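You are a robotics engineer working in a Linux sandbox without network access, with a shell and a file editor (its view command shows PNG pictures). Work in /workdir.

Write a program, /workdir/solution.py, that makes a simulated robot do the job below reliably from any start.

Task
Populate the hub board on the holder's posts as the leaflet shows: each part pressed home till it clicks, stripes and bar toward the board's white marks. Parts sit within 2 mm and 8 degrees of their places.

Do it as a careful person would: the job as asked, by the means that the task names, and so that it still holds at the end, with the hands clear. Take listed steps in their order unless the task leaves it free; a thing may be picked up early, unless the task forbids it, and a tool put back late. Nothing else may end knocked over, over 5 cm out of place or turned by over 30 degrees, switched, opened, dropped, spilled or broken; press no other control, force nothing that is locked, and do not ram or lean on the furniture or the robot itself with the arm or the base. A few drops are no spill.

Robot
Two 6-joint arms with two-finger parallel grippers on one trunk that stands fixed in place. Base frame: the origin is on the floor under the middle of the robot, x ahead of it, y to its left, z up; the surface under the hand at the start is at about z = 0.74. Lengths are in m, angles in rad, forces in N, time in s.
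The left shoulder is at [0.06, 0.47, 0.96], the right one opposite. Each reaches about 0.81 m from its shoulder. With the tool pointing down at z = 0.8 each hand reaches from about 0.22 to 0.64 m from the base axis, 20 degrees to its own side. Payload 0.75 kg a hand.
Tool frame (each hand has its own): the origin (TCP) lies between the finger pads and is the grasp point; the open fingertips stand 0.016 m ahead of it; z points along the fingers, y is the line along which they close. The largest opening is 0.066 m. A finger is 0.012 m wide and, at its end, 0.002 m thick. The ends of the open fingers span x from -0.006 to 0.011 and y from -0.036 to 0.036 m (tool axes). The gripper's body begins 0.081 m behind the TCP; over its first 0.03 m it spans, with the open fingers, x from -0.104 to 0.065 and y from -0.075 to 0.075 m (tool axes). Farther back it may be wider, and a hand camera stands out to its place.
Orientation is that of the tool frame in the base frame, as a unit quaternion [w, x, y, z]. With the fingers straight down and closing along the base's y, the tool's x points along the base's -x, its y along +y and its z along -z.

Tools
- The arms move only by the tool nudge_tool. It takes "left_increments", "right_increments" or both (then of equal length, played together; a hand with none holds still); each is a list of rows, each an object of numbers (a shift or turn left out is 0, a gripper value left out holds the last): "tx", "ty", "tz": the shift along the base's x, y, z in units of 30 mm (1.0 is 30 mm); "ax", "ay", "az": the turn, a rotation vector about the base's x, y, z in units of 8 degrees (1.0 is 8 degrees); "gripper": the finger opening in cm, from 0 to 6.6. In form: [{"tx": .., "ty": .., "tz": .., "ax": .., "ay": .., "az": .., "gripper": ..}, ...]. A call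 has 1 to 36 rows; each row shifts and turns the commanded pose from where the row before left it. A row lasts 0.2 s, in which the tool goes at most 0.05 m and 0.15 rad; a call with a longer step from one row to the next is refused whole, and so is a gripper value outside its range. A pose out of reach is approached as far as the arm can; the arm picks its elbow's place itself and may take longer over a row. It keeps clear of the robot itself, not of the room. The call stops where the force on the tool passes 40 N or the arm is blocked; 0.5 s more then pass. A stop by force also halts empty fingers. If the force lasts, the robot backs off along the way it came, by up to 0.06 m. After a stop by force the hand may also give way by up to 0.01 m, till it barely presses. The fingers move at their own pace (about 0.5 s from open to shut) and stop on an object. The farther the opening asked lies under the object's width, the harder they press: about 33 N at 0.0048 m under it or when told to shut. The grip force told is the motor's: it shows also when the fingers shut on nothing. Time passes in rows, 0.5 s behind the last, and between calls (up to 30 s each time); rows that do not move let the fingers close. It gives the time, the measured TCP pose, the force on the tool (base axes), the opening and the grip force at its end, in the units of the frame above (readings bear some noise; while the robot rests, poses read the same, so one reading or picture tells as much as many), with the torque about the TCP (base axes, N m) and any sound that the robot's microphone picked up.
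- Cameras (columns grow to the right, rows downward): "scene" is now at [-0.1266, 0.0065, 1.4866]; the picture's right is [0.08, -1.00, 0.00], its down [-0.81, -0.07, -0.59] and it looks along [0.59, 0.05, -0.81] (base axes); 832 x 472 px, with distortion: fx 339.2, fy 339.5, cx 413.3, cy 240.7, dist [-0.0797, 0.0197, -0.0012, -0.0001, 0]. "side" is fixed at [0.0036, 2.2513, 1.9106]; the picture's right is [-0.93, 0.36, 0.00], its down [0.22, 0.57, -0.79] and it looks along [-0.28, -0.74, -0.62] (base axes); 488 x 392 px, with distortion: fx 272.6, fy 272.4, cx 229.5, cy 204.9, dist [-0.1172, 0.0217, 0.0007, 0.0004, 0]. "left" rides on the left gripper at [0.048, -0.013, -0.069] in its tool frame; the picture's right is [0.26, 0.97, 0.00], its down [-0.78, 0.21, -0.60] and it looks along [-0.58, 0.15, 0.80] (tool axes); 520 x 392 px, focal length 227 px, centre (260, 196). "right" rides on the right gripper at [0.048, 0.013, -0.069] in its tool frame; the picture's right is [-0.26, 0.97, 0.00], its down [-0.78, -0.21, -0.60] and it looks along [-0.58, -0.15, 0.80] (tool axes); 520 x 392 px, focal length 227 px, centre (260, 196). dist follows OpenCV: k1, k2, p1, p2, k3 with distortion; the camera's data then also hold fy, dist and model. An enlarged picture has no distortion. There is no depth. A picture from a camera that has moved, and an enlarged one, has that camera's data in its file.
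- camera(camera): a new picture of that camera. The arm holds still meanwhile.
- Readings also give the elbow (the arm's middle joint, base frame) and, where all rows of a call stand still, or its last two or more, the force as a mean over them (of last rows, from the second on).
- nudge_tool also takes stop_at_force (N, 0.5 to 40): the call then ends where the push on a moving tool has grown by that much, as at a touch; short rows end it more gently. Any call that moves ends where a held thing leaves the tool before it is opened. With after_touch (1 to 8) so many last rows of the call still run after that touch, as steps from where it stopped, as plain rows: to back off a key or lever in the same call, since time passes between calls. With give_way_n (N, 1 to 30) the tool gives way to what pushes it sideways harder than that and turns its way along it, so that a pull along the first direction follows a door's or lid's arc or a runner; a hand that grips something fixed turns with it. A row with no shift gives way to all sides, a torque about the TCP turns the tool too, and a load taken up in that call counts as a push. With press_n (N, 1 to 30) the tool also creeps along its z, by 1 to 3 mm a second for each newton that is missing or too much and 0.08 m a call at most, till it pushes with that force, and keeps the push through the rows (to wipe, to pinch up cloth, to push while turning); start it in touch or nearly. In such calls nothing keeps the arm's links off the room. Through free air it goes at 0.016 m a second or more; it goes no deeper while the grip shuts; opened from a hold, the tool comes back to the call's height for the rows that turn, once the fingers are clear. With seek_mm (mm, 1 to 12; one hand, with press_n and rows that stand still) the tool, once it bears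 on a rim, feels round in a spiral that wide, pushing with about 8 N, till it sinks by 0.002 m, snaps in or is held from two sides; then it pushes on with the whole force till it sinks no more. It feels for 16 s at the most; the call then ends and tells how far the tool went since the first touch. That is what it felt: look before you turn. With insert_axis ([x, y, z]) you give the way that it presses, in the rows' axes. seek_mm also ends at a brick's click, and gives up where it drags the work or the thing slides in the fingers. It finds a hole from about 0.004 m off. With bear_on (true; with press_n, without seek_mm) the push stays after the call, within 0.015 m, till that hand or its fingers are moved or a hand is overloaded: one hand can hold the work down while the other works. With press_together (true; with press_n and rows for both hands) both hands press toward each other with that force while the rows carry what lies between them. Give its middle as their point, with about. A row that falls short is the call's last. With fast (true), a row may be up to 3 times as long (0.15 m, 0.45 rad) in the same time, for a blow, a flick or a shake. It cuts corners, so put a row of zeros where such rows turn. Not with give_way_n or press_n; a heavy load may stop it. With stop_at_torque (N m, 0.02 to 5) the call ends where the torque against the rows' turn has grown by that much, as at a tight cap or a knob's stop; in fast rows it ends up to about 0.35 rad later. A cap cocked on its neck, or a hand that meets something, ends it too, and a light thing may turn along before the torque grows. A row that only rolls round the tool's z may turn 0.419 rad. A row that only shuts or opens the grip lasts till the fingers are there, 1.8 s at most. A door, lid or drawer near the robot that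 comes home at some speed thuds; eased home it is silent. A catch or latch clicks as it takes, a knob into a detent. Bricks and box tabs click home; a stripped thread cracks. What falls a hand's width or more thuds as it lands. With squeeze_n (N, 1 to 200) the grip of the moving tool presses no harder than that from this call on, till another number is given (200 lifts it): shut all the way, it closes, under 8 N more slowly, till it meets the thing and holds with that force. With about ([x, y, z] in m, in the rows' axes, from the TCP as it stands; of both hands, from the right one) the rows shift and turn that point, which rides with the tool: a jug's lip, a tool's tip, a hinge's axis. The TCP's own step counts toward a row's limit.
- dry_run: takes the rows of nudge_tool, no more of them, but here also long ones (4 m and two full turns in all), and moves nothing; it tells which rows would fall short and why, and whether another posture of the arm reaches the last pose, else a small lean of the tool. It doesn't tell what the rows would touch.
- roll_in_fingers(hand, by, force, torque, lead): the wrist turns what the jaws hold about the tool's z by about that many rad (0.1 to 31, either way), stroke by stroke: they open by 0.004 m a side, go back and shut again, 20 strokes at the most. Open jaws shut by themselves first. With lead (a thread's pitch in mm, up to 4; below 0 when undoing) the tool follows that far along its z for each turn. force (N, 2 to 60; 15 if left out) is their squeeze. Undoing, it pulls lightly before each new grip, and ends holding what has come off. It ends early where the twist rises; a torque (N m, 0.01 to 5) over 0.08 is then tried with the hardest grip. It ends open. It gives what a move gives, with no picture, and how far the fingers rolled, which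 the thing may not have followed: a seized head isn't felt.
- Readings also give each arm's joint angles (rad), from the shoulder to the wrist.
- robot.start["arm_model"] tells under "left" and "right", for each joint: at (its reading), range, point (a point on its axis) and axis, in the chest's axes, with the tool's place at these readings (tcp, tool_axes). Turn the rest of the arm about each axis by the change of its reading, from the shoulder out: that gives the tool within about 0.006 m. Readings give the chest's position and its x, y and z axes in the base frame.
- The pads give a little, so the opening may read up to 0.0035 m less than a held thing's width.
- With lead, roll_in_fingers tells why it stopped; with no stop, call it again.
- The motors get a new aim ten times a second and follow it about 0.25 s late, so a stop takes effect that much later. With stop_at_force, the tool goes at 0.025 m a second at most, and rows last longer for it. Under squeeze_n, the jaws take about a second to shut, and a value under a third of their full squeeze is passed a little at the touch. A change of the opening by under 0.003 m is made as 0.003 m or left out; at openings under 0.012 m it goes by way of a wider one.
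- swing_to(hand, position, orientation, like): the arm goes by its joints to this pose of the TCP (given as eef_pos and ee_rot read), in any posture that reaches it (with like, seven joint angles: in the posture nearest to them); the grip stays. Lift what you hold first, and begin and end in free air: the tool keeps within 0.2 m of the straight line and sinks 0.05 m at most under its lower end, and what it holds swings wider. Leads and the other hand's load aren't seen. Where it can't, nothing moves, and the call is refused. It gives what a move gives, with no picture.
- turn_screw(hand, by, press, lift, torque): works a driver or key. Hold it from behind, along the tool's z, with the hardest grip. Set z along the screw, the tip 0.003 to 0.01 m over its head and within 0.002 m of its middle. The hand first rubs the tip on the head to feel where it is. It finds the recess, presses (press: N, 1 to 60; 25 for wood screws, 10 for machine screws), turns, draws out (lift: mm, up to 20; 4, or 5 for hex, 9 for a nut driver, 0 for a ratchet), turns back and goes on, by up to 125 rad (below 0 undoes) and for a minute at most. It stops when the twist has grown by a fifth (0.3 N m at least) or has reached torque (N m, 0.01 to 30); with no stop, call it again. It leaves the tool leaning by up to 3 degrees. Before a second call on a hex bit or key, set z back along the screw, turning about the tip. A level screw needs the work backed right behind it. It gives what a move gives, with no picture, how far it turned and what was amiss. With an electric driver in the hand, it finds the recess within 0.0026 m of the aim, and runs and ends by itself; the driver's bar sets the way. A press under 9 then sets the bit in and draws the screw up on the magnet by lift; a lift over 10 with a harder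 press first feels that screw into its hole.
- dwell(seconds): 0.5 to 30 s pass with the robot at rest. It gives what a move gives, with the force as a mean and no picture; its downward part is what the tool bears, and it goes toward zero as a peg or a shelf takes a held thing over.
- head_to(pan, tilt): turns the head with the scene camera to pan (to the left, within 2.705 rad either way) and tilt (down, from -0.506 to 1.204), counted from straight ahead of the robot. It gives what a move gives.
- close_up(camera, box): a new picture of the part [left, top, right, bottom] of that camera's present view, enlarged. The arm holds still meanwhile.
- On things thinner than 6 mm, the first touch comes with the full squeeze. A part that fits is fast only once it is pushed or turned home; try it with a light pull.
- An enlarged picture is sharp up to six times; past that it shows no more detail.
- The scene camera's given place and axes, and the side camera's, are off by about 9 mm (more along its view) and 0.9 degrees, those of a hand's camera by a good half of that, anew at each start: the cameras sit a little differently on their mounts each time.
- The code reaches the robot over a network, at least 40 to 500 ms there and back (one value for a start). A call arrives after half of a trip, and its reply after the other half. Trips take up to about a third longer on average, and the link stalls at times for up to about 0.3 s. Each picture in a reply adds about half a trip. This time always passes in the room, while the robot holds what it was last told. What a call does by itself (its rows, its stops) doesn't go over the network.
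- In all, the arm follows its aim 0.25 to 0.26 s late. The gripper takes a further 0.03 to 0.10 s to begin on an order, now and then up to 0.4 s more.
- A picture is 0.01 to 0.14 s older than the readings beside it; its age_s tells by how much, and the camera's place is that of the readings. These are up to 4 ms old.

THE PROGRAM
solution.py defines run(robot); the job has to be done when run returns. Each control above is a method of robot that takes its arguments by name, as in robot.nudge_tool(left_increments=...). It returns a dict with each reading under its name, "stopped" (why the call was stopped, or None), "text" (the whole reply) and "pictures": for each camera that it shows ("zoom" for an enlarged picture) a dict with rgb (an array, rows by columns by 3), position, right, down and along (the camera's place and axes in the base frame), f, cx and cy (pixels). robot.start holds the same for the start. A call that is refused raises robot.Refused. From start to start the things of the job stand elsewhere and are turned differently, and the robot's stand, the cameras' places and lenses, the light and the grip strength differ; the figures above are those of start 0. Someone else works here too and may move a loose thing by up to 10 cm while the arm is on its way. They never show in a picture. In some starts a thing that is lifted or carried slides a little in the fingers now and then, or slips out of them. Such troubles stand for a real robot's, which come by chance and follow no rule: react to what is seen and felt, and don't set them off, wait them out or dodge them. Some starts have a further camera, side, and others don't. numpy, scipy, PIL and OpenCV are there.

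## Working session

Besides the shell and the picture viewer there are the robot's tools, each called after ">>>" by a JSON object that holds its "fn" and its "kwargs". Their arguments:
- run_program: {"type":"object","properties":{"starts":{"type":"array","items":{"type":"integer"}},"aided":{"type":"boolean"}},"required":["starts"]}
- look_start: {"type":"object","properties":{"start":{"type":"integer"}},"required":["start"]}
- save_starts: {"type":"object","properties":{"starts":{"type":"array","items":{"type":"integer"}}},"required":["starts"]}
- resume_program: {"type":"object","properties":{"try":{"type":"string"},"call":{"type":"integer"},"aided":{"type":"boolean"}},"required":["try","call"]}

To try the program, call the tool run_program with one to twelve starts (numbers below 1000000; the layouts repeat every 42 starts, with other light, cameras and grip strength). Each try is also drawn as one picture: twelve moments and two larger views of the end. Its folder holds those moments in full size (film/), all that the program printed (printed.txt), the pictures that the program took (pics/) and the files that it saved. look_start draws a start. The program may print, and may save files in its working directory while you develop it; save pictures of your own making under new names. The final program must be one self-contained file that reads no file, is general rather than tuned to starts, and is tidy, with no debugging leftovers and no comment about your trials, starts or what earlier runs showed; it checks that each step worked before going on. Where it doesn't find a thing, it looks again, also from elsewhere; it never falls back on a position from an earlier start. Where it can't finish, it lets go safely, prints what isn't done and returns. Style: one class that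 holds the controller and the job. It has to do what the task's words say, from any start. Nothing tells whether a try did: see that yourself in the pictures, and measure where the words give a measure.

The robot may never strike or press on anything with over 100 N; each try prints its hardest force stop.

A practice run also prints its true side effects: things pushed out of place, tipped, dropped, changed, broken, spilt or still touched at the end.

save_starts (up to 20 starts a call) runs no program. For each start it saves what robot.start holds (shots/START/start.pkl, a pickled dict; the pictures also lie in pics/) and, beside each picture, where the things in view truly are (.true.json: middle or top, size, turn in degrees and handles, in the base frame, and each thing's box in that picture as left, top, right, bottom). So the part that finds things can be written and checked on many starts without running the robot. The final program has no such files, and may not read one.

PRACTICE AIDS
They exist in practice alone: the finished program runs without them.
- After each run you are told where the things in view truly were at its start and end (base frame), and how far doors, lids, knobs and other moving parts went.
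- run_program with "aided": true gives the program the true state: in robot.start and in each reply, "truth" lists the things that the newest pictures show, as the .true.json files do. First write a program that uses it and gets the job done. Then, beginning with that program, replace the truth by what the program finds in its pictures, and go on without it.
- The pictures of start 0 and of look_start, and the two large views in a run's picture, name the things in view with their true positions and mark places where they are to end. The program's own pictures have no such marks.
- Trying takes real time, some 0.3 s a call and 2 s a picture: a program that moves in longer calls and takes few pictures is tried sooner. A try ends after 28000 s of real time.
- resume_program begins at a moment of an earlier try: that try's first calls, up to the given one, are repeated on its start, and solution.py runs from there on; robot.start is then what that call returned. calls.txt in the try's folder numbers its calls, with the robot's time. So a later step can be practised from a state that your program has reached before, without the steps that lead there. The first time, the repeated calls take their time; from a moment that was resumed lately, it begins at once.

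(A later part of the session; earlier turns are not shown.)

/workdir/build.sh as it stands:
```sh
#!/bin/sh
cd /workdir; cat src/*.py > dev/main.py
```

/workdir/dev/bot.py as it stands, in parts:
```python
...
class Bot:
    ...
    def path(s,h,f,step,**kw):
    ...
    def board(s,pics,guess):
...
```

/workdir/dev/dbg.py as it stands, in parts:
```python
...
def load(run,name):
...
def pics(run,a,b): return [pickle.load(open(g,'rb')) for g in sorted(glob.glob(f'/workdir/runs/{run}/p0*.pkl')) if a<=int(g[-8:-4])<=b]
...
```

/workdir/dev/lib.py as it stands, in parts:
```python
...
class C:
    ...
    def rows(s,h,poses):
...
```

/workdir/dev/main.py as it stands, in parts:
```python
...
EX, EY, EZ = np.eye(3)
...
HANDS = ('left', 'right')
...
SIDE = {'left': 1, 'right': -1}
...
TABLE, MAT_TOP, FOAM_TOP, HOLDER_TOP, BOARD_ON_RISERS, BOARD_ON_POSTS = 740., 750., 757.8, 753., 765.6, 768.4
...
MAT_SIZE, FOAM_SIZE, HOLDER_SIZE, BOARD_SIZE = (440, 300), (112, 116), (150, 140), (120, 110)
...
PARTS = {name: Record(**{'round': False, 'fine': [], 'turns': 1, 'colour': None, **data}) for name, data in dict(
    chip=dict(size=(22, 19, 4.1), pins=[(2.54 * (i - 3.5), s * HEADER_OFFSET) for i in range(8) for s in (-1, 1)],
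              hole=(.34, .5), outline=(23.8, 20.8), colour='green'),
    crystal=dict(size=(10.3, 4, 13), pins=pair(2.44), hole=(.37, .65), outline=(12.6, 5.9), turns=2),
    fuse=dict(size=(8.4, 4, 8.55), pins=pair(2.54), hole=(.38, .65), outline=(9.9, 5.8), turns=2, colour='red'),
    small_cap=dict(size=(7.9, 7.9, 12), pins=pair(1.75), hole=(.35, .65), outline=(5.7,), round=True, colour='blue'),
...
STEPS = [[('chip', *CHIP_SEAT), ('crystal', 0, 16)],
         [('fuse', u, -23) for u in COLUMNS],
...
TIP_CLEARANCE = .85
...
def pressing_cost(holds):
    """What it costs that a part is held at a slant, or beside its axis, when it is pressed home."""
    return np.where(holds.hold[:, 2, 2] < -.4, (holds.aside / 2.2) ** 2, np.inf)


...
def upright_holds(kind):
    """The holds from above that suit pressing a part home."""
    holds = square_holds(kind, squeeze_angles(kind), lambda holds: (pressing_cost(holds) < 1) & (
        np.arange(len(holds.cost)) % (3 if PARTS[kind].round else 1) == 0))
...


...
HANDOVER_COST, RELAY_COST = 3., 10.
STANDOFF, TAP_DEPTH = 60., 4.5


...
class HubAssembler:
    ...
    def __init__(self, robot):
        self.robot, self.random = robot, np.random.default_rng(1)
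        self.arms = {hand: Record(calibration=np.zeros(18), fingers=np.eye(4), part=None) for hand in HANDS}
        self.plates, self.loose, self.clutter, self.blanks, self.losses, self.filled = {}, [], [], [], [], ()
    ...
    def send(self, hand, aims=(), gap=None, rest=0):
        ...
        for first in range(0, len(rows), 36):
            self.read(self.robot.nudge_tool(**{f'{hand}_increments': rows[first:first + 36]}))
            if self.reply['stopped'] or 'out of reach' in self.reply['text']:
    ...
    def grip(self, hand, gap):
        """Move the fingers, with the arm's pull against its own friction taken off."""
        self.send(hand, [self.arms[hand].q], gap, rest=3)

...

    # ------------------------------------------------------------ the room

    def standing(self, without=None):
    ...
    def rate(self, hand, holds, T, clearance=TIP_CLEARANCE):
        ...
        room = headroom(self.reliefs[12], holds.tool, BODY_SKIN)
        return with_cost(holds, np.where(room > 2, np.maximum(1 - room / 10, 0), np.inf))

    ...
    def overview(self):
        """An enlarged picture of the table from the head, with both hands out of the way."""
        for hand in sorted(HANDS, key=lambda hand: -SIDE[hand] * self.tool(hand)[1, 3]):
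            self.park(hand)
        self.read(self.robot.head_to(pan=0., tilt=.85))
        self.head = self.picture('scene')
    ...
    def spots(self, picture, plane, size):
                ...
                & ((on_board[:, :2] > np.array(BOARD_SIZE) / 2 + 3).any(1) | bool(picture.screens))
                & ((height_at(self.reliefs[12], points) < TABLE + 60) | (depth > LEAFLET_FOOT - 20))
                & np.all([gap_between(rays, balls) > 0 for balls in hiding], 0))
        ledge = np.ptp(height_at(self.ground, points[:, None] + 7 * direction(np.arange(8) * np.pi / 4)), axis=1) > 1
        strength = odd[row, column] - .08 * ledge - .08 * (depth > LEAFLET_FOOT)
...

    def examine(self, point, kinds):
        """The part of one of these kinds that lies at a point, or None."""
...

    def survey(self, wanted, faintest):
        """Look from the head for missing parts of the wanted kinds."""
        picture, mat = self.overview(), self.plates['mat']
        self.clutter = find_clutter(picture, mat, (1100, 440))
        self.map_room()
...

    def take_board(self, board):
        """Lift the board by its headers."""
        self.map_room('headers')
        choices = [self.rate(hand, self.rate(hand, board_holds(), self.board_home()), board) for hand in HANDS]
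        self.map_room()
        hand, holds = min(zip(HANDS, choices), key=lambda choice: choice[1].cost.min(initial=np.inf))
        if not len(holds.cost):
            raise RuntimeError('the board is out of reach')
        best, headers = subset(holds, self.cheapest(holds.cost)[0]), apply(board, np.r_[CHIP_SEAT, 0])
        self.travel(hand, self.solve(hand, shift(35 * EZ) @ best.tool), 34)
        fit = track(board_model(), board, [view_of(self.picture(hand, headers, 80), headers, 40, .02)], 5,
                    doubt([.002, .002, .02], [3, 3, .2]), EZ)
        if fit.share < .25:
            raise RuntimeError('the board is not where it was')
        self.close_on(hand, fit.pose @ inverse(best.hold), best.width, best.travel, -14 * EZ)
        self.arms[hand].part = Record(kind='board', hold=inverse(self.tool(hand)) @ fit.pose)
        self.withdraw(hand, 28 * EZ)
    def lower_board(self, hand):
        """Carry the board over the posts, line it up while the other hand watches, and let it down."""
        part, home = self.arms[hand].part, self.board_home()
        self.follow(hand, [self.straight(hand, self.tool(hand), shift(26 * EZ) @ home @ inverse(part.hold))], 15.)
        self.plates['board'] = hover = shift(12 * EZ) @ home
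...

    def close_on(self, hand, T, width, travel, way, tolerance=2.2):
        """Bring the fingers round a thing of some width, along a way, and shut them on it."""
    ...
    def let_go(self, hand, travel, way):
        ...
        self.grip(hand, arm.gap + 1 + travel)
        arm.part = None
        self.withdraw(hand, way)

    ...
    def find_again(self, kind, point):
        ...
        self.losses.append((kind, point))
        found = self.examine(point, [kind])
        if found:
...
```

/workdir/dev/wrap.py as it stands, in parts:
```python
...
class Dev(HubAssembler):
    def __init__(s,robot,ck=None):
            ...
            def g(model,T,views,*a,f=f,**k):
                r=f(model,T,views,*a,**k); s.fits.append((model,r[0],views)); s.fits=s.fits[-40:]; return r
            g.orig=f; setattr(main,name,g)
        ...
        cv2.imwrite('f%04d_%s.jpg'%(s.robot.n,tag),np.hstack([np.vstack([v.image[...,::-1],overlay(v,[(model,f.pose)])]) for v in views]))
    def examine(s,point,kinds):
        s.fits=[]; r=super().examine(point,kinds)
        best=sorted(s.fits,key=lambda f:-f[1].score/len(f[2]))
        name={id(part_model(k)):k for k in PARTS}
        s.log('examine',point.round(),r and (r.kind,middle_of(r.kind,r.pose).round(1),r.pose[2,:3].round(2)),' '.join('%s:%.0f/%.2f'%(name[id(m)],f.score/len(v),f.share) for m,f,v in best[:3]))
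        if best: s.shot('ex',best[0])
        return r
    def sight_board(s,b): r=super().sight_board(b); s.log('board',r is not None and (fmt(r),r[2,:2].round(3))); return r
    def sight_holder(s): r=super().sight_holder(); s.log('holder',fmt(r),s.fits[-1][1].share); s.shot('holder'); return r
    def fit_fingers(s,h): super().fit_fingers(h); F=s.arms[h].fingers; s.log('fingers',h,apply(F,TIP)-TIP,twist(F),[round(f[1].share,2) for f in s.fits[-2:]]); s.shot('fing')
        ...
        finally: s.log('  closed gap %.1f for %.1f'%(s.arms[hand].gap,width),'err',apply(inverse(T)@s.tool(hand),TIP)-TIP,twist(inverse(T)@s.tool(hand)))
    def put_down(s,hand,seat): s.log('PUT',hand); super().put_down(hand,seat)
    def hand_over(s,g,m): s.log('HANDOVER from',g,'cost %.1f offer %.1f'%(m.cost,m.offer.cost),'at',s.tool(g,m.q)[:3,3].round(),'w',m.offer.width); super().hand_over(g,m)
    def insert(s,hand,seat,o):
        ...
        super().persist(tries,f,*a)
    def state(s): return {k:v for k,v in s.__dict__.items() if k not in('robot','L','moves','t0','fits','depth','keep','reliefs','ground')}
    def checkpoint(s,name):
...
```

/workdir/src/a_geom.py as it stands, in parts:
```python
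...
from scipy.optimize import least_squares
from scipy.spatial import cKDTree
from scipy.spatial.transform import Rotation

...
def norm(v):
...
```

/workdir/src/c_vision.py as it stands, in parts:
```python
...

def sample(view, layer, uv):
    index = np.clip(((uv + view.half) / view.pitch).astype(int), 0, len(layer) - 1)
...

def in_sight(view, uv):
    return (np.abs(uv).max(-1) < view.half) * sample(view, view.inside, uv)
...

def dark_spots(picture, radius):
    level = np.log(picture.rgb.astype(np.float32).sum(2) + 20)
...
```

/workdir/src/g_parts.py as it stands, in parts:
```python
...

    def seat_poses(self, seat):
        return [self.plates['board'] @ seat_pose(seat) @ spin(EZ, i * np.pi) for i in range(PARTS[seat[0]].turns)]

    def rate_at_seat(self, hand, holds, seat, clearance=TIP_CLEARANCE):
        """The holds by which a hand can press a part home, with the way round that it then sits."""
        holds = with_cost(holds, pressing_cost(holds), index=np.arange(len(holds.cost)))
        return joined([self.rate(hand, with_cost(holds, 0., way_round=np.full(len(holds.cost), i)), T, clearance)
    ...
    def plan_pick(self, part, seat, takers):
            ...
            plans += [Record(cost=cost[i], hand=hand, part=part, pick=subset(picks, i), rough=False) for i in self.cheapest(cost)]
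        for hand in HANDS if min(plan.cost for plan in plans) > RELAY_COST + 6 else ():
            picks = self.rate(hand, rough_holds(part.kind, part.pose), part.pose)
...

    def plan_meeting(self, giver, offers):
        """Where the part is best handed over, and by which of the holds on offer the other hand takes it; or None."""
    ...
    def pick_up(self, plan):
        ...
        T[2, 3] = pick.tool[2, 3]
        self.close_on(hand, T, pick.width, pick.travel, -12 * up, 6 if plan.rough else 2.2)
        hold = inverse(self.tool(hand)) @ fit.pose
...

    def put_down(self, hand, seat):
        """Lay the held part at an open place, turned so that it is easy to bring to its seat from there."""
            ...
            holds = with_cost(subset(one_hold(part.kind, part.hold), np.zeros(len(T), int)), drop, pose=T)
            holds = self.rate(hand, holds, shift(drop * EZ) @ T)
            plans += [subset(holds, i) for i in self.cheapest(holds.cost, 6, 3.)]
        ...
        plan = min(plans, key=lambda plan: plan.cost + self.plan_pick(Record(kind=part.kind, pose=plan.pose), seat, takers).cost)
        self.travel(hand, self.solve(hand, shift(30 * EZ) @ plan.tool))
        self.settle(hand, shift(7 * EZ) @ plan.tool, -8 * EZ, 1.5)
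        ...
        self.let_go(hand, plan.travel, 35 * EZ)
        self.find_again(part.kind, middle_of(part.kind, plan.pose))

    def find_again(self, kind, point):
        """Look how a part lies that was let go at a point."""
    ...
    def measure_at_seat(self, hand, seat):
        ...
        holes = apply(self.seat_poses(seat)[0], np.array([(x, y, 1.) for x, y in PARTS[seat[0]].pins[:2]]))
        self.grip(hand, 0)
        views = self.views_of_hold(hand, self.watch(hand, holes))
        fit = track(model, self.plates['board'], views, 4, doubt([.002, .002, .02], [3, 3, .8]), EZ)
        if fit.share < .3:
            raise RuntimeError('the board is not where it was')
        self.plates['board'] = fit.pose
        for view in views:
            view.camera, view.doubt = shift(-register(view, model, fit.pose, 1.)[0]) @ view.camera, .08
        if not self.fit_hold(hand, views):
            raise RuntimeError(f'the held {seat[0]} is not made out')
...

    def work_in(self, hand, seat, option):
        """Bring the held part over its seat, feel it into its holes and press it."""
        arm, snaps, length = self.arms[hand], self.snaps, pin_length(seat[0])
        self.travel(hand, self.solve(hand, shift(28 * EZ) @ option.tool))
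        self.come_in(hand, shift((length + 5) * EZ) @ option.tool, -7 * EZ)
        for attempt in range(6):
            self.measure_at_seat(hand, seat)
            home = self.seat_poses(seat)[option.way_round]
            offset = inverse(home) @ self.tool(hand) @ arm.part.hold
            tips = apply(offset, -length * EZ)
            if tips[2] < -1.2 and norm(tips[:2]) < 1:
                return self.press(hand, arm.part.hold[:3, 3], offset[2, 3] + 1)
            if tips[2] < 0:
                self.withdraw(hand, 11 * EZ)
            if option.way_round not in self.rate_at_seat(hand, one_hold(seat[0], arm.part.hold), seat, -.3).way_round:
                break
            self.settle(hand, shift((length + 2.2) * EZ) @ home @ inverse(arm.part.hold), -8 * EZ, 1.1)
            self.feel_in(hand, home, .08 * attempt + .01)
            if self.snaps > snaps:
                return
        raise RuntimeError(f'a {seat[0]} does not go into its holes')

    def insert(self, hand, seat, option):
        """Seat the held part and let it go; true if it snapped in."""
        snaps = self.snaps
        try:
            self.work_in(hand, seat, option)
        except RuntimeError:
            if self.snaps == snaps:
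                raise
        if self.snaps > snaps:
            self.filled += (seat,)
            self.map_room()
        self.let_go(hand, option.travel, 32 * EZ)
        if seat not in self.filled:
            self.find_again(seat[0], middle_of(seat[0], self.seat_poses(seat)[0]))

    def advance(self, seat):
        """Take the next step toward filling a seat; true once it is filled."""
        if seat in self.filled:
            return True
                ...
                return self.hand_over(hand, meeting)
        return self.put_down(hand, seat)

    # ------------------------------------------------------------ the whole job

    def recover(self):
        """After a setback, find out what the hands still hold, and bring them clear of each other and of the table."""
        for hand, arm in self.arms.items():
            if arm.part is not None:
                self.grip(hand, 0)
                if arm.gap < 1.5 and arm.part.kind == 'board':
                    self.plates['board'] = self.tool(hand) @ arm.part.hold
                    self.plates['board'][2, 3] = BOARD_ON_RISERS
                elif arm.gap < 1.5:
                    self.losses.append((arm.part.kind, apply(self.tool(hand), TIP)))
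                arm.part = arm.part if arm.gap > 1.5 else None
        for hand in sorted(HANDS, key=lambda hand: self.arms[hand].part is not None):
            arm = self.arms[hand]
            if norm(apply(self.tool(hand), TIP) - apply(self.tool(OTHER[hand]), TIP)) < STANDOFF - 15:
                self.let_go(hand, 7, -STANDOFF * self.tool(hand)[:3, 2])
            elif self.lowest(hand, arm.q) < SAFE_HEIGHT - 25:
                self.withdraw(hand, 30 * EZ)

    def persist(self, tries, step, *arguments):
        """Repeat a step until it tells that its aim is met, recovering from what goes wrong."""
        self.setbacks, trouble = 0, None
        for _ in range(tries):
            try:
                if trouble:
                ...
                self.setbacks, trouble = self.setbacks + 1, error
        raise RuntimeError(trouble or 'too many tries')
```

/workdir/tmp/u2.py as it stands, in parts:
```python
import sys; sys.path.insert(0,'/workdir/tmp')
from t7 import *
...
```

```bash
cd /workdir; python3 - <<'E'
import re
p='src/c_vision.py'; s=open(p).read()
s=s.replace('''def in_sight(view, uv):''','''def in_view(view, points):
    seen = apply(inverse(view.camera), points)
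    return seen[..., :2] / seen[..., 2:] * view.distance


def blot(view, points):
    """Disregard the view's edges on the hull of these points."""
    sides = ConvexHull(in_view(view, points)).equations
    view.strength *= (view.points @ sides[:, :2].T + sides[:, 2]).max(1) > .7


def busyness(view, points):
    """The length of the edges round each point, as far as they do not all run the same way."""
    weight = np.exp(-cdist(in_view(view, points), view.points, 'sqeuclidean') / 72) * view.strength * view.pitch
    return weight.sum(1) - np.abs(weight @ (view.normals @ [1, 1j]) ** 2)


def in_sight(view, uv):''',1)
open(p,'w').write(s)
p='src/a_geom.py'; s=open(p).read()
s=s.replace('from scipy.spatial import cKDTree\n','from scipy.spatial import ConvexHull, cKDTree\nfrom scipy.spatial.distance import cdist\n')
open(p,'w').write(s)
E
./build.sh; cat > tmp/u5.py <<'E'
import sys,re; sys.path.insert(0,'/workdir/dev')
from dbg import *
for run in sys.argv[1:]:
    j=load(run,'survey'); P=pics(run,60,j.n); last=0; known=[]; k=0
    for l in open(f'runs/{run}/log.txt'):
        m=re.match(r'(\d+) t\d+ examine \[(.*?)\] (.*)',l)
        if not m or int(m[1])>j.n: continue
        n=int(m[1]); pt=np.array(m[2].split(),float); ps=[p for p in P if last<p.n<=n and p.hand!='scene'][:2]; last=n
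        views=[view_of(p,pt,30,.6) for p in ps]
        for v in views:
            for part in known:
                if norm(middle_of(part.kind,part.pose)-pt)<50: blot(v,apply(part.pose,hull_points(part.kind)))
        off=np.stack(grid(*[np.arange(-16,17,2)]*2,[0]),-1); off=off[norm(off)<17]; pts=pt+off; pts[:,2]=height_at(j.ground,pts)+4
        b=np.min([busyness(v,pts) for v in views],0); i=np.argmax(b*(1-(norm(off)/30)**2))
        mm=re.search(r"\('(\w+)', array\(\[(.*?)\]",m[3]); mid=np.array(mm[2].split(','),float) if mm else None
        print(run[4:],n,pt,'busy %.0f'%b[i],pts[i]-pt,(mm[1],'err %.1f was %.1f'%(norm(pts[i]-mid),norm(pt-mid))) if mm else None)
        if mm: known+=[q for q in j.loose if norm(middle_of(q.kind,q.pose)-mid)<1]
E
python3 tmp/u5.py 039_start7 039_start2 039_start31 | cut -c1-110
```

```text
start7 74 [ 352. -149.  754.] busy 0 [-16.  -4.   0.] ('small_cap', 'err 21.0 was 4.5')
start7 77 [ 317. -144.  754.] busy 47 [4. 2. 0.] ('small_cap', 'err 2.5 was 3.9')
start7 80 [ 294. -118.  754.] busy 48 [2. 2. 0.] ('fuse', 'err 2.3 was 4.0')
start7 83 [ 335. -108.  754.] busy 58 [6. 2. 0.] ('small_cap', 'err 4.5 was 2.3')
start7 87 [325. -66. 754.] busy 42 [2. 0. 0.] ('fuse', 'err 2.5 was 4.5')
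start7 91 [274.  52. 744.] busy 73 [6. 6. 0.] ('host', 'err 15.6 was 7.4')
start7 95 [406. 123. 744.] busy 33 [ 2. -2.  0.] ('fuse', 'err 1.0 was 2.9')
start7 98 [437.  91. 754.] busy 52 [-4.  0.  0.] ('usb', 'err 4.6 was 1.8')
start7 102 [617. 182. 744.] busy 6 [-4.  2.  0.] None
start7 106 [613. 221. 744.] busy 16 [-8.  6.  0.] None
start7 109 [628. 252. 744.] busy 15 [-8.  6.  0.] None
start7 113 [643. 272. 744.] busy 13 [-6.  6.  0.] None
start7 117 [634. 318. 744.] busy 14 [-14.   8.   0.] None
start7 121 [611. 201. 744.] busy 8 [-8.  4.  0.] None
start7 125 [572. -73. 754.] busy 37 [-6.  2.  0.] ('jack', 'err 1.2 was 7.2')
start7 129 [ 583. -114.  754.] busy 48 [  2. -10.   0.] ('large_cap', 'err 8.4 was 2.8')
start7 133 [ 483. -257.  754.] busy 53 [-2.  2.  0.] ('usb', 'err 3.9 was 4.4')
start7 136 [ 438. -257.  762.] busy 66 [ 2.    0.   -0.23] ('coil', 'err 1.1 was 1.9')
start7 142 [ 333. -235.  754.] busy 106 [-6.  0.  0.] ('chip', 'err 6.7 was 12.1')
start7 146 [ 317. -384.  744.] busy 59 [2. 2. 0.] ('small_cap', 'err 1.3 was 3.0')
start7 149 [ 288. -359.  744.] busy 69 [8. 2. 0.] None
start7 153 [ 481. -379.  744.] busy 43 [0. 2. 0.] ('fuse', 'err 2.4 was 2.5')
start7 157 [ 298. -349.  744.] busy 72 [  4. -10.   0.] ('usb', 'err 4.1 was 7.3')
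start7 161 [271.  70. 744.] busy 79 [12. -2.  0.] None
start7 164 [286.  70. 744.] busy 74 [-4. -2.  0.] None
start7 168 [463. -14. 754.] busy 84 [ 4.    8.   15.62] None
start7 172 [588. -30. 754.] busy 43 [ 10. -10. -10.] None
start7 176 [613. 329. 744.] busy 25 [-4. -8.  0.] None
start2 75 [369.  52. 754.] busy 0 [-16.  -4.   0.] ('large_cap', 'err 18.0 was 2.3')
start2 78 [329.  20. 754.] busy 36 [ 2. -2.  0.] ('jack', 'err 1.2 was 2.7')
start2 81 [306.  37. 754.] busy 41 [-6. -6.  0.] ('usb', 'err 3.9 was 4.8')
start2 85 [329. -10. 754.] busy 37 [2. 2. 0.] ('fuse', 'err 2.9 was 4.4')
start2 89 [308. -55. 754.] busy 59 [-4.  0.  0.] ('usb', 'err 2.3 was 2.5')
start2 93 [ 320. -148.  744.] busy 46 [4. 4. 0.] ('fuse', 'err 2.3 was 5.4')
start2 96 [ 398. -140.  744.] busy 52 [0. 2. 0.] ('small_cap', 'err 2.8 was 2.8')
start2 100 [492. -84. 754.] busy 116 [-4.  0.  0.] ('chip', 'err 2.4 was 6.3')
start2 102 [497. -43. 754.] busy 67 [-4.  4.  0.] ('coil', 'err 3.8 was 4.5')
start2 106 [553. -92. 754.] busy 50 [2. 6. 0.] ('usb', 'err 3.8 was 3.6')
start2 110 [561.   2. 754.] busy 52 [4. 2. 0.] ('crystal', 'err 2.4 was 3.9')
start2 114 [627. 104. 744.] busy 41 [0. 0. 0.] ('fuse', 'err 2.4 was 2.4')
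start2 118 [603. 162. 744.] busy 49 [-2.  2.  0.] ('usb', 'err 5.7 was 7.5')
start2 122 [620. 386. 744.] busy 4 [-2.  4.  0.] None
start2 125 [613. 403. 744.] busy 8 [-8. 10.  0.] None
start2 128 [615. 426. 744.] busy 21 [-16.   2.   0.] None
start2 132 [622. 438. 744.] busy 15 [-12.  -6.   0.] None
start2 135 [630. 461. 744.] busy 18 [-4.  6.  0.] None
start2 138 [642. 491. 744.] busy 22 [-4. 10.  0.] None
start2 142 [320. 187. 754.] busy 41 [2. 0. 0.] ('small_cap', 'err 0.9 was 2.8')
start2 148 [278. 237. 744.] busy 72 [-2. -4.  0.] ('small_cap', 'err 6.3 was 10.3')
start2 152 [344. 121. 754.] busy 47 [6. 2. 0.] ('small_cap', 'err 1.2 was 5.2')
start2 156 [316. 315. 754.] busy 57 [0. 0. 0.] ('host', 'err 5.4 was 5.4')
start2 160 [368. 290. 762.] busy 17 [ 4.   2.  -0.3] None
start31 72 [430.  96. 754.] busy 0 [-16.  -4.   0.] ('small_cap', 'err 18.6 was 2.9')
start31 76 [383.  75. 754.] busy 44 [ 6. -6.  0.] ('jack', 'err 9.4 was 1.2')
start31 80 [389.  42. 754.] busy 48 [0. 0. 0.] ('fuse', 'err 2.9 was 2.9')
start31 84 [354. -39. 754.] busy 79 [-8.  0.  0.] ('usb', 'err 2.2 was 6.1')
start31 88 [376. -77. 754.] busy 67 [0. 4. 0.] ('coil', 'err 2.5 was 3.2')
start31 92 [ 401. -119.  754.] busy 43 [14. -6.  0.] None
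start31 96 [ 332. -132.  744.] busy 67 [2. 4. 0.] ('fuse', 'err 3.6 was 2.5')
start31 100 [517. -43. 754.] busy 84 [ 6. -2.  0.] ('chip', 'err 5.2 was 2.2')
start31 104 [534.  -9. 754.] busy 69 [-8.  0.  0.] ('host', 'err 4.0 was 5.6')
start31 108 [ 553. -137.  744.] busy 51 [0. 2. 0.] ('small_cap', 'err 1.2 was 1.3')
start31 112 [634. 144. 754.] busy 45 [-2. -2.  0.] ('fuse', 'err 4.4 was 2.4')
start31 116 [495. 236. 754.] busy 58 [-4. -4.  0.] ('crystal', 'err 2.3 was 5.4')
start31 120 [441. 178. 754.] busy 50 [ 6. -6.  0.] ('large_cap', 'err 14.7 was 7.9')
start31 123 [416. 156. 754.] busy 64 [0. 0. 0.] ('usb', 'err 2.7 was 2.7')
start31 127 [388. 172. 754.] busy 43 [0. 0. 0.] ('small_cap', 'err 1.8 was 1.8')
start31 130 [344. 165. 754.] busy 68 [6. 2. 0.] ('small_cap', 'err 2.0 was 7.9')
start31 136 [330. 215. 744.] busy 37 [ 2. -4.  0.] ('fuse', 'err 2.6 was 3.7')
start31 140 [672. 379. 744.] busy 5 [-4.  2.  0.] None
start31 144 [665. 395. 744.] busy 9 [-8.  8.  0.] None
start31 147 [667. 419. 744.] busy 27 [-14.   0.   0.] None
start31 151 [684. 455. 744.] busy 17 [-6.  4.  0.] None
start31 154 [695. 485. 744.] busy 30 [-8.  4.  0.] None
start31 158 [671. 529. 744.] busy 29 [ -8. -10.   0.] None
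```

```bash
cd /workdir; python3 - <<'E'
def sub(p,a,b,n=1):
    s=open(p).read(); assert a in s,(p,a[:60]); open(p,'w').write(s.replace(a,b,n))
def between(p,a,b,new):
    s=open(p).read(); i=s.index(a); k=s.index(b,i); open(p,'w').write(s[:i]+new+s[k:])
open('tmp/ed.py','w').write('''def sub(p,a,b,n=1):
    p='/workdir/src/'+[f for f in __import__('os').listdir('/workdir/src') if f.startswith(p)][0] if len(p)==1 else p
    s=open(p).read(); assert a in s,(p,a[:60]); open(p,'w').write(s.replace(a,b,n))
def between(p,a,b,new):
    p='/workdir/src/'+[f for f in __import__('os').listdir('/workdir/src') if f.startswith(p)][0] if len(p)==1 else p
    s=open(p).read(); i=s.index(a); k=s.index(b,i) if b else len(s); open(p,'w').write(s[:i]+new+s[k:])
''')
E
python3 - <<'E'
import sys; sys.path.insert(0,'/workdir/tmp')
from ed import *
# ---- finding
sub('f','''                & ((height_at(self.reliefs[12], points) < TABLE + 60) | (depth > LEAFLET_FOOT - 20))
                & np.all([gap_between(rays, balls) > 0 for balls in hiding], 0))''',
'''                & np.all([gap_between(rays, balls) > 0 for balls in hiding]
                         + [~within(outline[:, :2], points[:, :2], 8) for outline in self.clutter], 0))''')
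between('c','def blot(view, points):','def busyness','''def within(corners, points, margin):
    """Whether points of a plane lie in the hull of some corners, widened by a margin."""
    sides = ConvexHull(corners).equations
    return (points @ sides[:, :2].T + sides[:, 2]).max(1) < margin


''')
sub('c','''def sample(view, layer, uv):''','''def sample(view, layer, uv):''')
sub('c','''def dark_spots(picture, radius):''','''def identify(views, point, kinds, leaning):
    """The best fit of a part of one of these kinds that lies, or may also lean, near a point."""
    fits = [Record(score=-np.inf, share=0)]
    for kind in kinds:
        colour, model, T = PARTS[kind].colour, part_model(kind), resting_attitudes(kind)
        if not colour or max((colour_match(view.image.astype(float), colour) > 0).mean() for view in views) > .003:
            if leaning:
                T = np.concatenate([T, pose(Rotation.random(1500, random_state=0).as_matrix())])
            fit = refine(model, search(model, shift(point - middle_of(kind, T)) @ T, views, 9), views)[0]
            fits.append(Record(kind=kind, pose=fit.pose, score=fit.score / len(views), share=fit.share))
    return max(fits, key=lambda fit: fit.score)


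def dark_spots(picture, radius):''')
between('f','    def examine(self, point, kinds):','    def survey(','''    def fresh_views(self, pictures, point, known):
        """Views of a point, without the edges of known parts."""
        views = [view_of(picture, point, 26, .6) for picture in pictures]
        for view, (kind, T) in product(views, known):
            if norm(middle_of(kind, T) - point) < 45:
                view.strength *= ~within(in_view(view, apply(T, hull_points(kind))), view.points, .7)
        return views

    def busiest(self, views, point):
        """The spot near a point where the views show the most edges."""
        offsets = np.stack(grid(*[np.arange(-16, 17, 2)] * 2, [0]), -1)
        points = np.c_[(point + offsets)[:, :2], height_at(self.ground, point + offsets) + 4]
        busy = np.min([busyness(view, points) for view in views], 0) * (1 - (norm(offsets) / 32) ** 2)
        return Record(point=points[busy.argmax()], strength=busy.max() / 200)

    def examine(self, point, kinds):
        """The part of one of these kinds that lies at a point, or None; and a spot beside it that may be another."""
        pictures = [self.look(point, 58)]
        pictures.append(self.look(point, 58, pictures))
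        views = self.fresh_views(pictures, point, self.standing())
        part, spot = identify(views, point, kinds, False), self.busiest(views, point)
        if part.share < .56 and (part.share > .38 or spot.strength > .12):
            point = middle_of(part.kind, part.pose) if part.share > .47 else spot.point
            pictures.append(self.look(point, 54, pictures))
            closer = identify(self.fresh_views(pictures, point, self.standing()), point, kinds, True)
            part = max(part, closer, key=lambda fit: fit.score)
        if part.share < .5:
            return None, None
        part.pose = self.rested(part.kind, part.pose)
        return part, self.busiest(self.fresh_views(pictures, point, self.standing() + [(part.kind, part.pose)]), point)

    def examine_spots(self, spots, wanted):
        """Examine spots, the likeliest first, for as long as parts of the wanted kinds are missing."""
        last = self.plates['mat'][:3, 3]
        while self.missing().keys() & wanted:
            known = np.reshape([middle_of(*part) for part in self.standing()], (-1, 3))
            spots = [spot for spot in spots if (norm(known - spot.point) > 12).all()]
            if not spots:
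                return
            blanks = np.reshape(self.blanks, (-1, 3))
            spots.sort(key=lambda spot: min(spot.strength, .25) - norm(spot.point - last) / 8000
                       - .15 * (norm(blanks - spot.point) < 8).sum())
            last = spots.pop().point
            part, beside = self.examine(last, list(PARTS))
            if part and self.missing()[part.kind] and (norm(known - middle_of(part.kind, part.pose)) > 7).all():
                self.loose.append(part)
                self.map_room()
                spots += [beside] * (beside.strength > .14)
            else:
                self.blanks.append(last)

''')
sub('f','spots += [beside] * (beside.strength > .14)','spots += [beside] if beside.strength > .14 else []')
sub('g','found = self.examine(point, [kind])','found, _ = self.examine(point, [kind])')
# ---- board
between('f','    def take_board(self, board):','        self.travel(hand, self.solve(hand, shift(35 * EZ) @ best.tool), 34)','''    def take_board(self, board):
        """Lift the board by its headers, for the posts or else for a place on the risers that both hands reach."""
        between = self.plates['board on risers'] @ shift([20, -28, 0])
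        goals = [(self.board_home(), 0)] + [(between, 3.5)] * bool(norm(between[:3, 3] - board[:3, 3]) > 15)
        self.map_room('headers')
        choices = [(hand, goal, self.rate(hand, self.rate(hand, with_cost(board_holds(), price), goal), board))
                   for hand, (goal, price) in product(HANDS, goals)]
        self.map_room()
        hand, goal, holds = min(choices, key=lambda choice: choice[2].cost.min(initial=np.inf))
        if not len(holds.cost):
            raise RuntimeError('the board is out of reach')
        best, headers = subset(holds, self.cheapest(holds.cost)[0]), apply(board, np.r_[CHIP_SEAT, 0])
''')
sub('f',"Record(kind='board', hold=inverse(self.tool(hand)) @ fit.pose)","Record(kind='board', hold=inverse(self.tool(hand)) @ fit.pose, goal=goal)")
sub('f','''        """Carry the board over the posts, line it up while the other hand watches, and let it down."""
        part, home = self.arms[hand].part, self.board_home()
''','''        """Carry the board over its goal, line it up while the other hand watches, and let it down."""
        part, home = self.arms[hand].part, self.arms[hand].part.goal
''')
E
python3 - <<'E'
import sys; sys.path.insert(0,'/workdir/tmp')
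from u2 import *
E
```

```text
491 -5  l:  4.7 near  2.7 then  4.6 | r: 99.0 near 99.0 then 99.0 || l:  4.7 near  2.7 then  4.6 | r: 99.0 near 99.0 then 99.0 ||
491 -5  l:  6.1 near  3.6 then  5.7 | r: 99.0 near 99.0 then 99.0 || l:  6.1 near  3.6 then  5.7 | r: 99.0 near 99.0 then 99.0 ||
491 -5  l:  4.1 near  2.1 then  4.0 | r: 99.0 near 99.0 then 99.0 || l:  4.1 near  2.1 then  4.0 | r: 99.0 near 99.0 then 99.0 ||
491 -5  l:  5.7 near  3.6 then  5.4 | r: 99.0 near 99.0 then 99.0 || l:  5.7 near  3.6 then  5.4 | r: 99.0 near 99.0 then 99.0 ||
491 45  l:  2.6 near  1.4 then  2.1 | r: 99.0 near 99.0 then 99.0 || l:  2.6 near  1.4 then  2.1 | r: 99.0 near 99.0 then 99.0 ||
491 45  l:  1.6 near  0.9 then  1.4 | r: 99.0 near 99.0 then 99.0 || l:  1.6 near  0.9 then  1.4 | r: 99.0 near 99.0 then 99.0 ||
491 45  l:  3.3 near  2.4 then  3.2 | r: 99.0 near 99.0 then 99.0 || l:  3.3 near  2.4 then  3.2 | r: 99.0 near 99.0 then 99.0 ||
491 45  l:  2.5 near  1.4 then  2.0 | r: 99.0 near 99.0 then 99.0 || l:  2.5 near  1.4 then  2.0 | r: 99.0 near 99.0 then 99.0 ||
441 -105  l: 99.0 near  1.8 then 99.0 | r: 99.0 near 99.0 then  2.9 || l: 99.0 near  1.8 then 99.0 | r: 99.0 near 99.0 then  2.9 ||
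441 -105  l: 99.0 near  2.5 then 99.0 | r: 99.0 near 99.0 then  2.6 || l: 99.0 near  2.5 then 99.0 | r: 99.0 near 99.0 then  2.6 ||
441 -105  l: 99.0 near  2.4 then 99.0 | r: 99.0 near 99.0 then  2.8 || l: 99.0 near  2.4 then 99.0 | r: 99.0 near 99.0 then  2.8 ||
441 -105  l:  7.5 near  1.4 then  7.5 | r: 99.0 near 99.0 then  2.4 || l:  7.4 near  1.4 then  7.4 | r:  9.1 near  9.7 then  2.4 ||
441 -5  l:  1.2 near  0.4 then  1.2 | r: 99.0 near 99.0 then 99.0 || l:  1.2 near  0.4 then  1.2 | r: 99.0 near 99.0 then 99.0 ||
441 -5  l:  1.0 near  0.3 then  1.0 | r: 99.0 near 99.0 then 99.0 || l:  1.0 near  0.3 then  1.0 | r: 99.0 near 99.0 then 99.0 ||
441 -5  l:  1.3 near  0.4 then  1.3 | r: 99.0 near 99.0 then 99.0 || l:  1.3 near  0.4 then  1.3 | r: 99.0 near 99.0 then 99.0 ||
441 -5  l:  1.2 near  0.4 then  1.2 | r: 99.0 near 99.0 then 99.0 || l:  1.2 near  0.4 then  1.2 | r: 99.0 near 99.0 then 99.0 ||
391 -55  l:  1.0 near  0.2 then  1.0 | r: 99.0 near 99.0 then  2.0 || l:  1.0 near  0.2 then  1.0 | r:  8.2 near  8.7 then  2.0 ||
391 -55  l:  1.2 near  0.2 then  1.2 | r: 99.0 near 99.0 then  2.9 || l:  1.2 near  0.2 then  1.2 | r: 99.0 near 99.0 then  2.9 ||
391 -55  l:  1.1 near  0.2 then  1.1 | r:  7.7 near  8.3 then  1.8 || l:  1.1 near  0.2 then  1.1 | r:  7.6 near  8.1 then  1.8 ||
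391 -55  l:  1.4 near  0.3 then  1.4 | r: 99.0 near 99.0 then  1.7 || l:  1.4 near  0.3 then  1.4 | r:  7.3 near  7.8 then  1.7 ||
491 95  l:  1.2 near  0.8 then  0.9 | r: 99.0 near 99.0 then 99.0 || l:  1.2 near  0.8 then  0.9 | r: 99.0 near 99.0 then 99.0 ||
491 95  l:  0.9 near  0.7 then  0.8 | r: 99.0 near 99.0 then 99.0 || l:  0.9 near  0.7 then  0.8 | r: 99.0 near 99.0 then 99.0 ||
491 95  l:  1.2 near  0.9 then  0.9 | r: 99.0 near 99.0 then 99.0 || l:  1.2 near  0.9 then  0.9 | r: 99.0 near 99.0 then 99.0 ||
491 95  l:  1.1 near  0.8 then  0.9 | r: 99.0 near 99.0 then 99.0 || l:  1.1 near  0.8 then  0.9 | r: 99.0 near 99.0 then 99.0 ||
```

```bash
cd /workdir; python3 - <<'E'
import sys; sys.path.insert(0,'/workdir/tmp')
from ed import *
# ---- planner
sub('d','''    return np.where(holds.hold[:, 2, 2] < -.4, (holds.aside / 2.2) ** 2, np.inf)
''','''    slant = np.arccos(np.clip(-holds.hold[:, 2, 2], -1, 1))
    return np.where(slant < 1.2, (holds.aside / 2.2) ** 2 + 25 * np.maximum(slant - .7, 0) ** 2, np.inf)


def wobbly(kind, width):
    """Whether a part is held by rounded ends, between which a hard grip makes it roll over."""
    return (kind == 'crystal') & (width > 7)
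''')
sub('d','(pressing_cost(holds) < 1) & (','(holds.aside < 2.2) & (holds.hold[:, 2, 2] < -.55) & (')
sub('e','np.where(room > 2, np.maximum(1 - room / 10, 0), np.inf))','np.where(room > 2, 2.5 * np.maximum(1 - room / 20, 0) ** 2, np.inf))')
sub('g','''    def rate_at_seat(self, hand, holds, seat, clearance=TIP_CLEARANCE):''','''    def rate_at_seat(self, hand, holds, seat, clearance=1.6):''')
sub('g','with_cost(holds, pressing_cost(holds), index=','with_cost(holds, pressing_cost(holds) + 7 * wobbly(seat[0], holds.width), index=')
between('g','''        for hand in HANDS if min(plan.cost for plan in plans) > RELAY_COST + 6 else ():''','    def plan_meeting','''        if min(plan.cost for plan in plans) > RELAY_COST + 6:
            plans.append(self.plan_lift(part))
        self.map_room()
        return min(plans, key=lambda plan: plan.cost)

    def plan_lift(self, part):
        """The cheapest way to lift a loose part only to lay it down elsewhere."""
        self.map_room(part)
        plans = [Record(cost=np.inf)]
        for hand, holds in product(HANDS, (picking_holds, rough_holds)):
            picks = self.rate(hand, holds(part.kind, part.pose), part.pose)
            plans += [Record(cost=picks.cost[i] + RELAY_COST, hand=hand, part=part, pick=subset(picks, i),
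                             rough=holds is rough_holds) for i in self.cheapest(picks.cost)]
        self.map_room()
        return min(plans, key=lambda plan: plan.cost)

''')
sub('g','''    def seat_poses(self, seat):''','''    def open_seats(self):
        """The seats still to fill, in the leaflet's order and within a step from the robot's middle outward."""
        side = self.plates['mat'][1, 3]
        return [seat for step in STEPS for seat in sorted(step, key=lambda seat: abs(side - seat[1])) if seat not in self.filled]

    def seat_poses(self, seat):''')
# ---- squeeze
sub('e',"Record(calibration=np.zeros(18), fingers=np.eye(4), part=None)","Record(calibration=np.zeros(18), fingers=np.eye(4), part=None, squeeze=FIRM)")
sub('e',"STANDOFF, TAP_DEPTH = 60., 4.5","STANDOFF, TAP_DEPTH = 60., 4.5\nGENTLE, FIRM = 10., 200.")
sub('e',"self.read(self.robot.nudge_tool(**{f'{hand}_increments': rows[first:first + 36]}))","self.read(self.robot.nudge_tool(**{f'{hand}_increments': rows[first:first + 36]}, squeeze_n=arm.squeeze))")
sub('e',"self.send(hand, [self.arms[hand].q], gap, rest=3)","self.send(hand, [self.arms[hand].q], gap, rest=3 if self.arms[hand].squeeze == FIRM else 6)")
sub('f','''    def close_on(self, hand, T, width, travel, way, tolerance=2.2):''','''    def close_on(self, hand, T, width, travel, way, tolerance=2.2, squeeze=FIRM):''')
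sub('f','''        self.grip(hand, 0)
        if arm.gap < 1.5 or abs''','''        arm.squeeze = squeeze
        self.grip(hand, 0)
        if arm.gap < 1.5 or abs''')
sub('f','''        arm.part = None
        self.withdraw(hand, way)''','''        arm.part, arm.squeeze = None, FIRM
        self.withdraw(hand, way)''')
sub('g',"self.close_on(hand, T, pick.width, pick.travel, -12 * up, 6 if plan.rough else 2.2)","self.close_on(hand, T, pick.width, pick.travel, -12 * up, 6 if plan.rough else 2.2,\n                      GENTLE if wobbly(part.kind, pick.width) else FIRM)")
sub('g','''        self.grip(hand, 0)
        views = self.views_of_hold(hand, self.watch(hand, holes))''','''        self.arms[hand].squeeze = FIRM
        self.grip(hand, 0)
        views = self.views_of_hold(hand, self.watch(hand, holes))''')
sub('g','''        if fit.share < .3:
            raise RuntimeError('the board is not where it was')
        self.plates['board'] = fit.pose
''','''        if fit.share < .3:
            self.withdraw(hand, 30 * EZ)
            self.find_plate('board', 'yellow', BOARD_SIZE)
            raise RuntimeError('the board is not where it was')
        self.plates['board'], self.plates['holder'] = fit.pose, fit.pose @ shift((HOLDER_TOP - BOARD_ON_POSTS) * EZ)
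''')
# ---- put down
between('g','    def put_down(self, hand, seat):','        self.travel(hand, self.solve(hand, shift(30 * EZ) @ plan.tool))','''    def plan_rest(self, hand, attitudes):
        """Ways for a hand to let its part go at open places, in any of these attitudes; the best first."""
        part, plans = self.arms[hand].part, []
        lowest = apply(attitudes, hull_points(part.kind))[..., 2].min(1)
        for place, drop in product(self.free_places(), (.5, 2.5, 6.)):
            T = shift(place - middle_of(part.kind, attitudes) * [1, 1, 0] - np.outer(lowest, EZ)) @ attitudes
            holds = with_cost(subset(one_hold(part.kind, part.hold), np.zeros(len(T), int)), drop, pose=T)
            holds = self.rate(hand, with_cost(holds, 8 * np.maximum(T[:, 2, 2], 0)), shift(drop * EZ) @ T)
            plans += [subset(holds, i) for i in self.cheapest(holds.cost, 6, 3.)]
        return sorted(plans, key=lambda plan: plan.cost)

    def put_down(self, hand):
        """Lay the held part at an open place, turned so that it is easy to bring to its seat from there."""
        part = self.arms[hand].part
        seat = next(seat for seat in self.open_seats() if seat[0] == part.kind)
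        attitudes, takers = resting_attitudes(part.kind), self.takers(seat)
        stable = np.abs(attitudes[:, 2, 2]) > .5 if part.kind == 'chip' else attitudes[:, 2, 2] < .5
        plans = self.plan_rest(hand, attitudes[stable])[:18]
        plans = plans or self.plan_rest(hand, pose(Rotation.random(2000, self.random).as_matrix()))[:1]
        if not plans:
            raise RuntimeError(f'there is no room to put a {part.kind} down')
        plan = min(plans, key=lambda plan: plan.cost + self.plan_pick(Record(kind=part.kind, pose=plan.pose), seat, takers).cost)
''')
sub('g',"holds = self.rate(hand, with_cost(holds, 8 * np.maximum(T[:, 2, 2], 0)), shift(drop * EZ) @ T)","holds = self.rate(hand, holds, shift(drop * EZ) @ T)")
sub('g',"return self.put_down(hand, seat)","self.setbacks += .5\n        return self.put_down(hand)")
# ---- seating
between('g','    def work_in(self, hand, seat, option):','    def advance(','''    def work_in(self, hand, seat, option):
        """Bring the held part over its seat, feel it into its holes and press it till it is home."""
        arm, snaps, length, pressed = self.arms[hand], self.snaps, pin_length(seat[0]), False
        self.travel(hand, self.solve(hand, shift(28 * EZ) @ option.tool))
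        self.come_in(hand, shift((length + 5) * EZ) @ option.tool, -7 * EZ)
        for attempt in range(9):
            self.measure_at_seat(hand, seat)
            home = self.seat_poses(seat)[option.way_round]
            offset = inverse(home) @ self.tool(hand) @ arm.part.hold
            tips = apply(offset, -length * EZ)
            entered = tips[2] < -1.2 and norm(tips[:2]) < 1
            if self.snaps > snaps or entered and pressed and offset[2, 3] < .4:
                return
            pressed = entered and not pressed and abs(twist(offset)[2]) < .07 + .005 * attempt
            if pressed:
                self.press(hand, arm.part.hold[:3, 3], offset[2, 3] + 1)
            else:
                if tips[2] < 0:
                    self.withdraw(hand, 11 * EZ)
                if option.way_round not in self.rate_at_seat(hand, one_hold(seat[0], arm.part.hold), seat, -.3).way_round:
                    break
                self.settle(hand, shift((length + 2.2) * EZ) @ home @ inverse(arm.part.hold), -8 * EZ, 1.1)
                self.feel_in(hand, home, .06 * attempt + .01)
            if self.snaps > snaps:
                return
        raise RuntimeError(f'a {seat[0]} does not go into its holes')

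    def insert(self, hand, seat, option):
        """Seat the held part and let it go."""
        snaps = self.snaps
        try:
            self.work_in(hand, seat, option)
        except RuntimeError:
            if self.snaps == snaps:
                raise
        self.filled += (seat,)
        self.map_room()
        self.let_go(hand, option.travel, 32 * EZ)

''')
between('g','    def find_again(self, kind, point):','    def hand_over(','')
sub('g','''        self.find_again(part.kind, middle_of(part.kind, plan.pose))
''','''        self.losses.append((part.kind, middle_of(part.kind, plan.pose)))
        found, _ = self.examine(self.losses[-1][1], [part.kind])
        if found:
            self.losses.pop()
            self.loose.append(found)
            self.map_room()
''')
sub('g','''    # ------------------------------------------------------------ the whole job
''','''    # ------------------------------------------------------------ the whole job

    def bring_near(self):
        """Take the next step toward moving the parts that the growing board would cut off; true when none is left."""
        if self.carrier():
            return self.put_down(self.carrier())
        board, filled, plans = self.plates['board'], self.filled, []
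        for part in self.loose if self.setbacks < 5 else ():
            if apply(inverse(self.plates['holder']), part.pose[:3, 3])[1] > -40:
                last = max(i for i, step in enumerate(STEPS) if any(seat[0] == part.kind for seat in step))
                self.plates['board'], self.filled = self.board_home(), tuple(sum(STEPS[:last + 1], []))
                later = self.plan_lift(part).cost
                self.plates['board'], self.filled = board, filled
                plan = self.plan_lift(part)
                plans += [plan] if later > max(RELAY_COST + 9, plan.cost + 2) else []
        return self.pick_up(min(plans, key=lambda plan: plan.cost)) if plans else True

    def stand_clear(self):
        """Take the next step toward having both hands empty and parked; true once they are."""
        hand = self.carrier()
        if hand:
            return self.lower_board(hand) if self.arms[hand].part.kind == 'board' else self.put_down(hand)
        self.park_both()
        return True
''')
sub('e','''    # ------------------------------------------------------------ the room
''','''    def park_both(self):
        for hand in sorted(HANDS, key=lambda hand: -SIDE[hand] * self.tool(hand)[1, 3]):
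            self.park(hand)

    # ------------------------------------------------------------ the room
''')
sub('e','''        for hand in sorted(HANDS, key=lambda hand: -SIDE[hand] * self.tool(hand)[1, 3]):
            self.park(hand)
        self.read(self.robot.head_to''','''        self.park_both()
        self.read(self.robot.head_to''')
s=open('src/g_parts.py').read()
s+='''
    def assemble(self):
        """Do the whole job, or as much of it as can be done."""
        try:
            self.persist(4, self.calibrate)
            self.persist(4, self.survey, set(PARTS), .17)
            self.persist(24, self.bring_near)
            self.persist(16, self.mount_board)
            self.persist(4, self.survey, set(PARTS), .12)
            self.persist(24, self.bring_near)
            for seat in self.open_seats():
                self.persist(36, self.advance, seat)
        except RuntimeError as trouble:
            print(f"Not done, as {trouble}: {', '.join(seat[0] for seat in SEATS if seat not in self.filled)}.")
        try:
            self.persist(8, self.stand_clear)
        except RuntimeError as trouble:
            print(f'The hands are not clear, as {trouble}.')


def run(robot):
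    HubAssembler(robot).assemble()
'''
open('src/g_parts.py','w').write(s)
sub('g',"raise RuntimeError(trouble or 'too many tries')","raise RuntimeError(trouble or 'a step took too many tries')")
sub('f','''        picture, mat = self.overview(), self.plates['mat']
''','''        if not self.missing().keys() & wanted:
            return True
        picture, mat = self.overview(), self.plates['mat']
''')
# ---- dev wrapper
w='/workdir/dev/wrap.py'
between(w,'    def examine(s,point,kinds):','    def sight_board','''    def examine(s,point,kinds):
        s.fits=[]; r,b=super().examine(point,kinds)
        best=sorted(s.fits,key=lambda f:-f[1].score/len(f[2]))
        name={id(part_model(k)):k for k in PARTS}
        s.log('examine',point.round(),r and '%s %s %s beside %.2f'%(r.kind,middle_of(r.kind,r.pose).round(1),r.pose[2,:3].round(2),b.strength),' '.join('%s:%.0f/%.2f'%(name[id(m)],f.score/len(v),f.share) for m,f,v in best[:3]))
        if best: s.shot('ex',best[0])
        s.fits=[]
        return r,b
''')
sub(w,"def put_down(s,hand,seat): s.log('PUT',hand); super().put_down(hand,seat)","def put_down(s,hand): s.log('PUT',hand); super().put_down(hand)")
sub(w,"s.fits=s.fits[-40:]","s.fits=s.fits[-20:]")
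sub(w,"def state(s):","""def assemble(s,first=0):
        try: super().assemble()
        except Exception: s.log(traceback.format_exc()); s.checkpoint('err'); print('CRASH')
        s.log('END',len(s.filled))
    def state(s):""")
E
./build.sh; python3 -c "
import sys; sys.path.insert(0,'dev'); import wrap"; df -h /workdir | tail -1; du -sh runs; du -sh runs/039_start2; du -sh runs/039_start2/pics; free -m
```

```text
/dev/vda        252G  4.2G   77G   6% /
2.4G	runs
160M	runs/039_start2
33M	runs/039_start2/pics
               total        used        free      shared  buff/cache   available
Mem:            3984         385        3308          13         521        3598
Swap:              0           0           0
```

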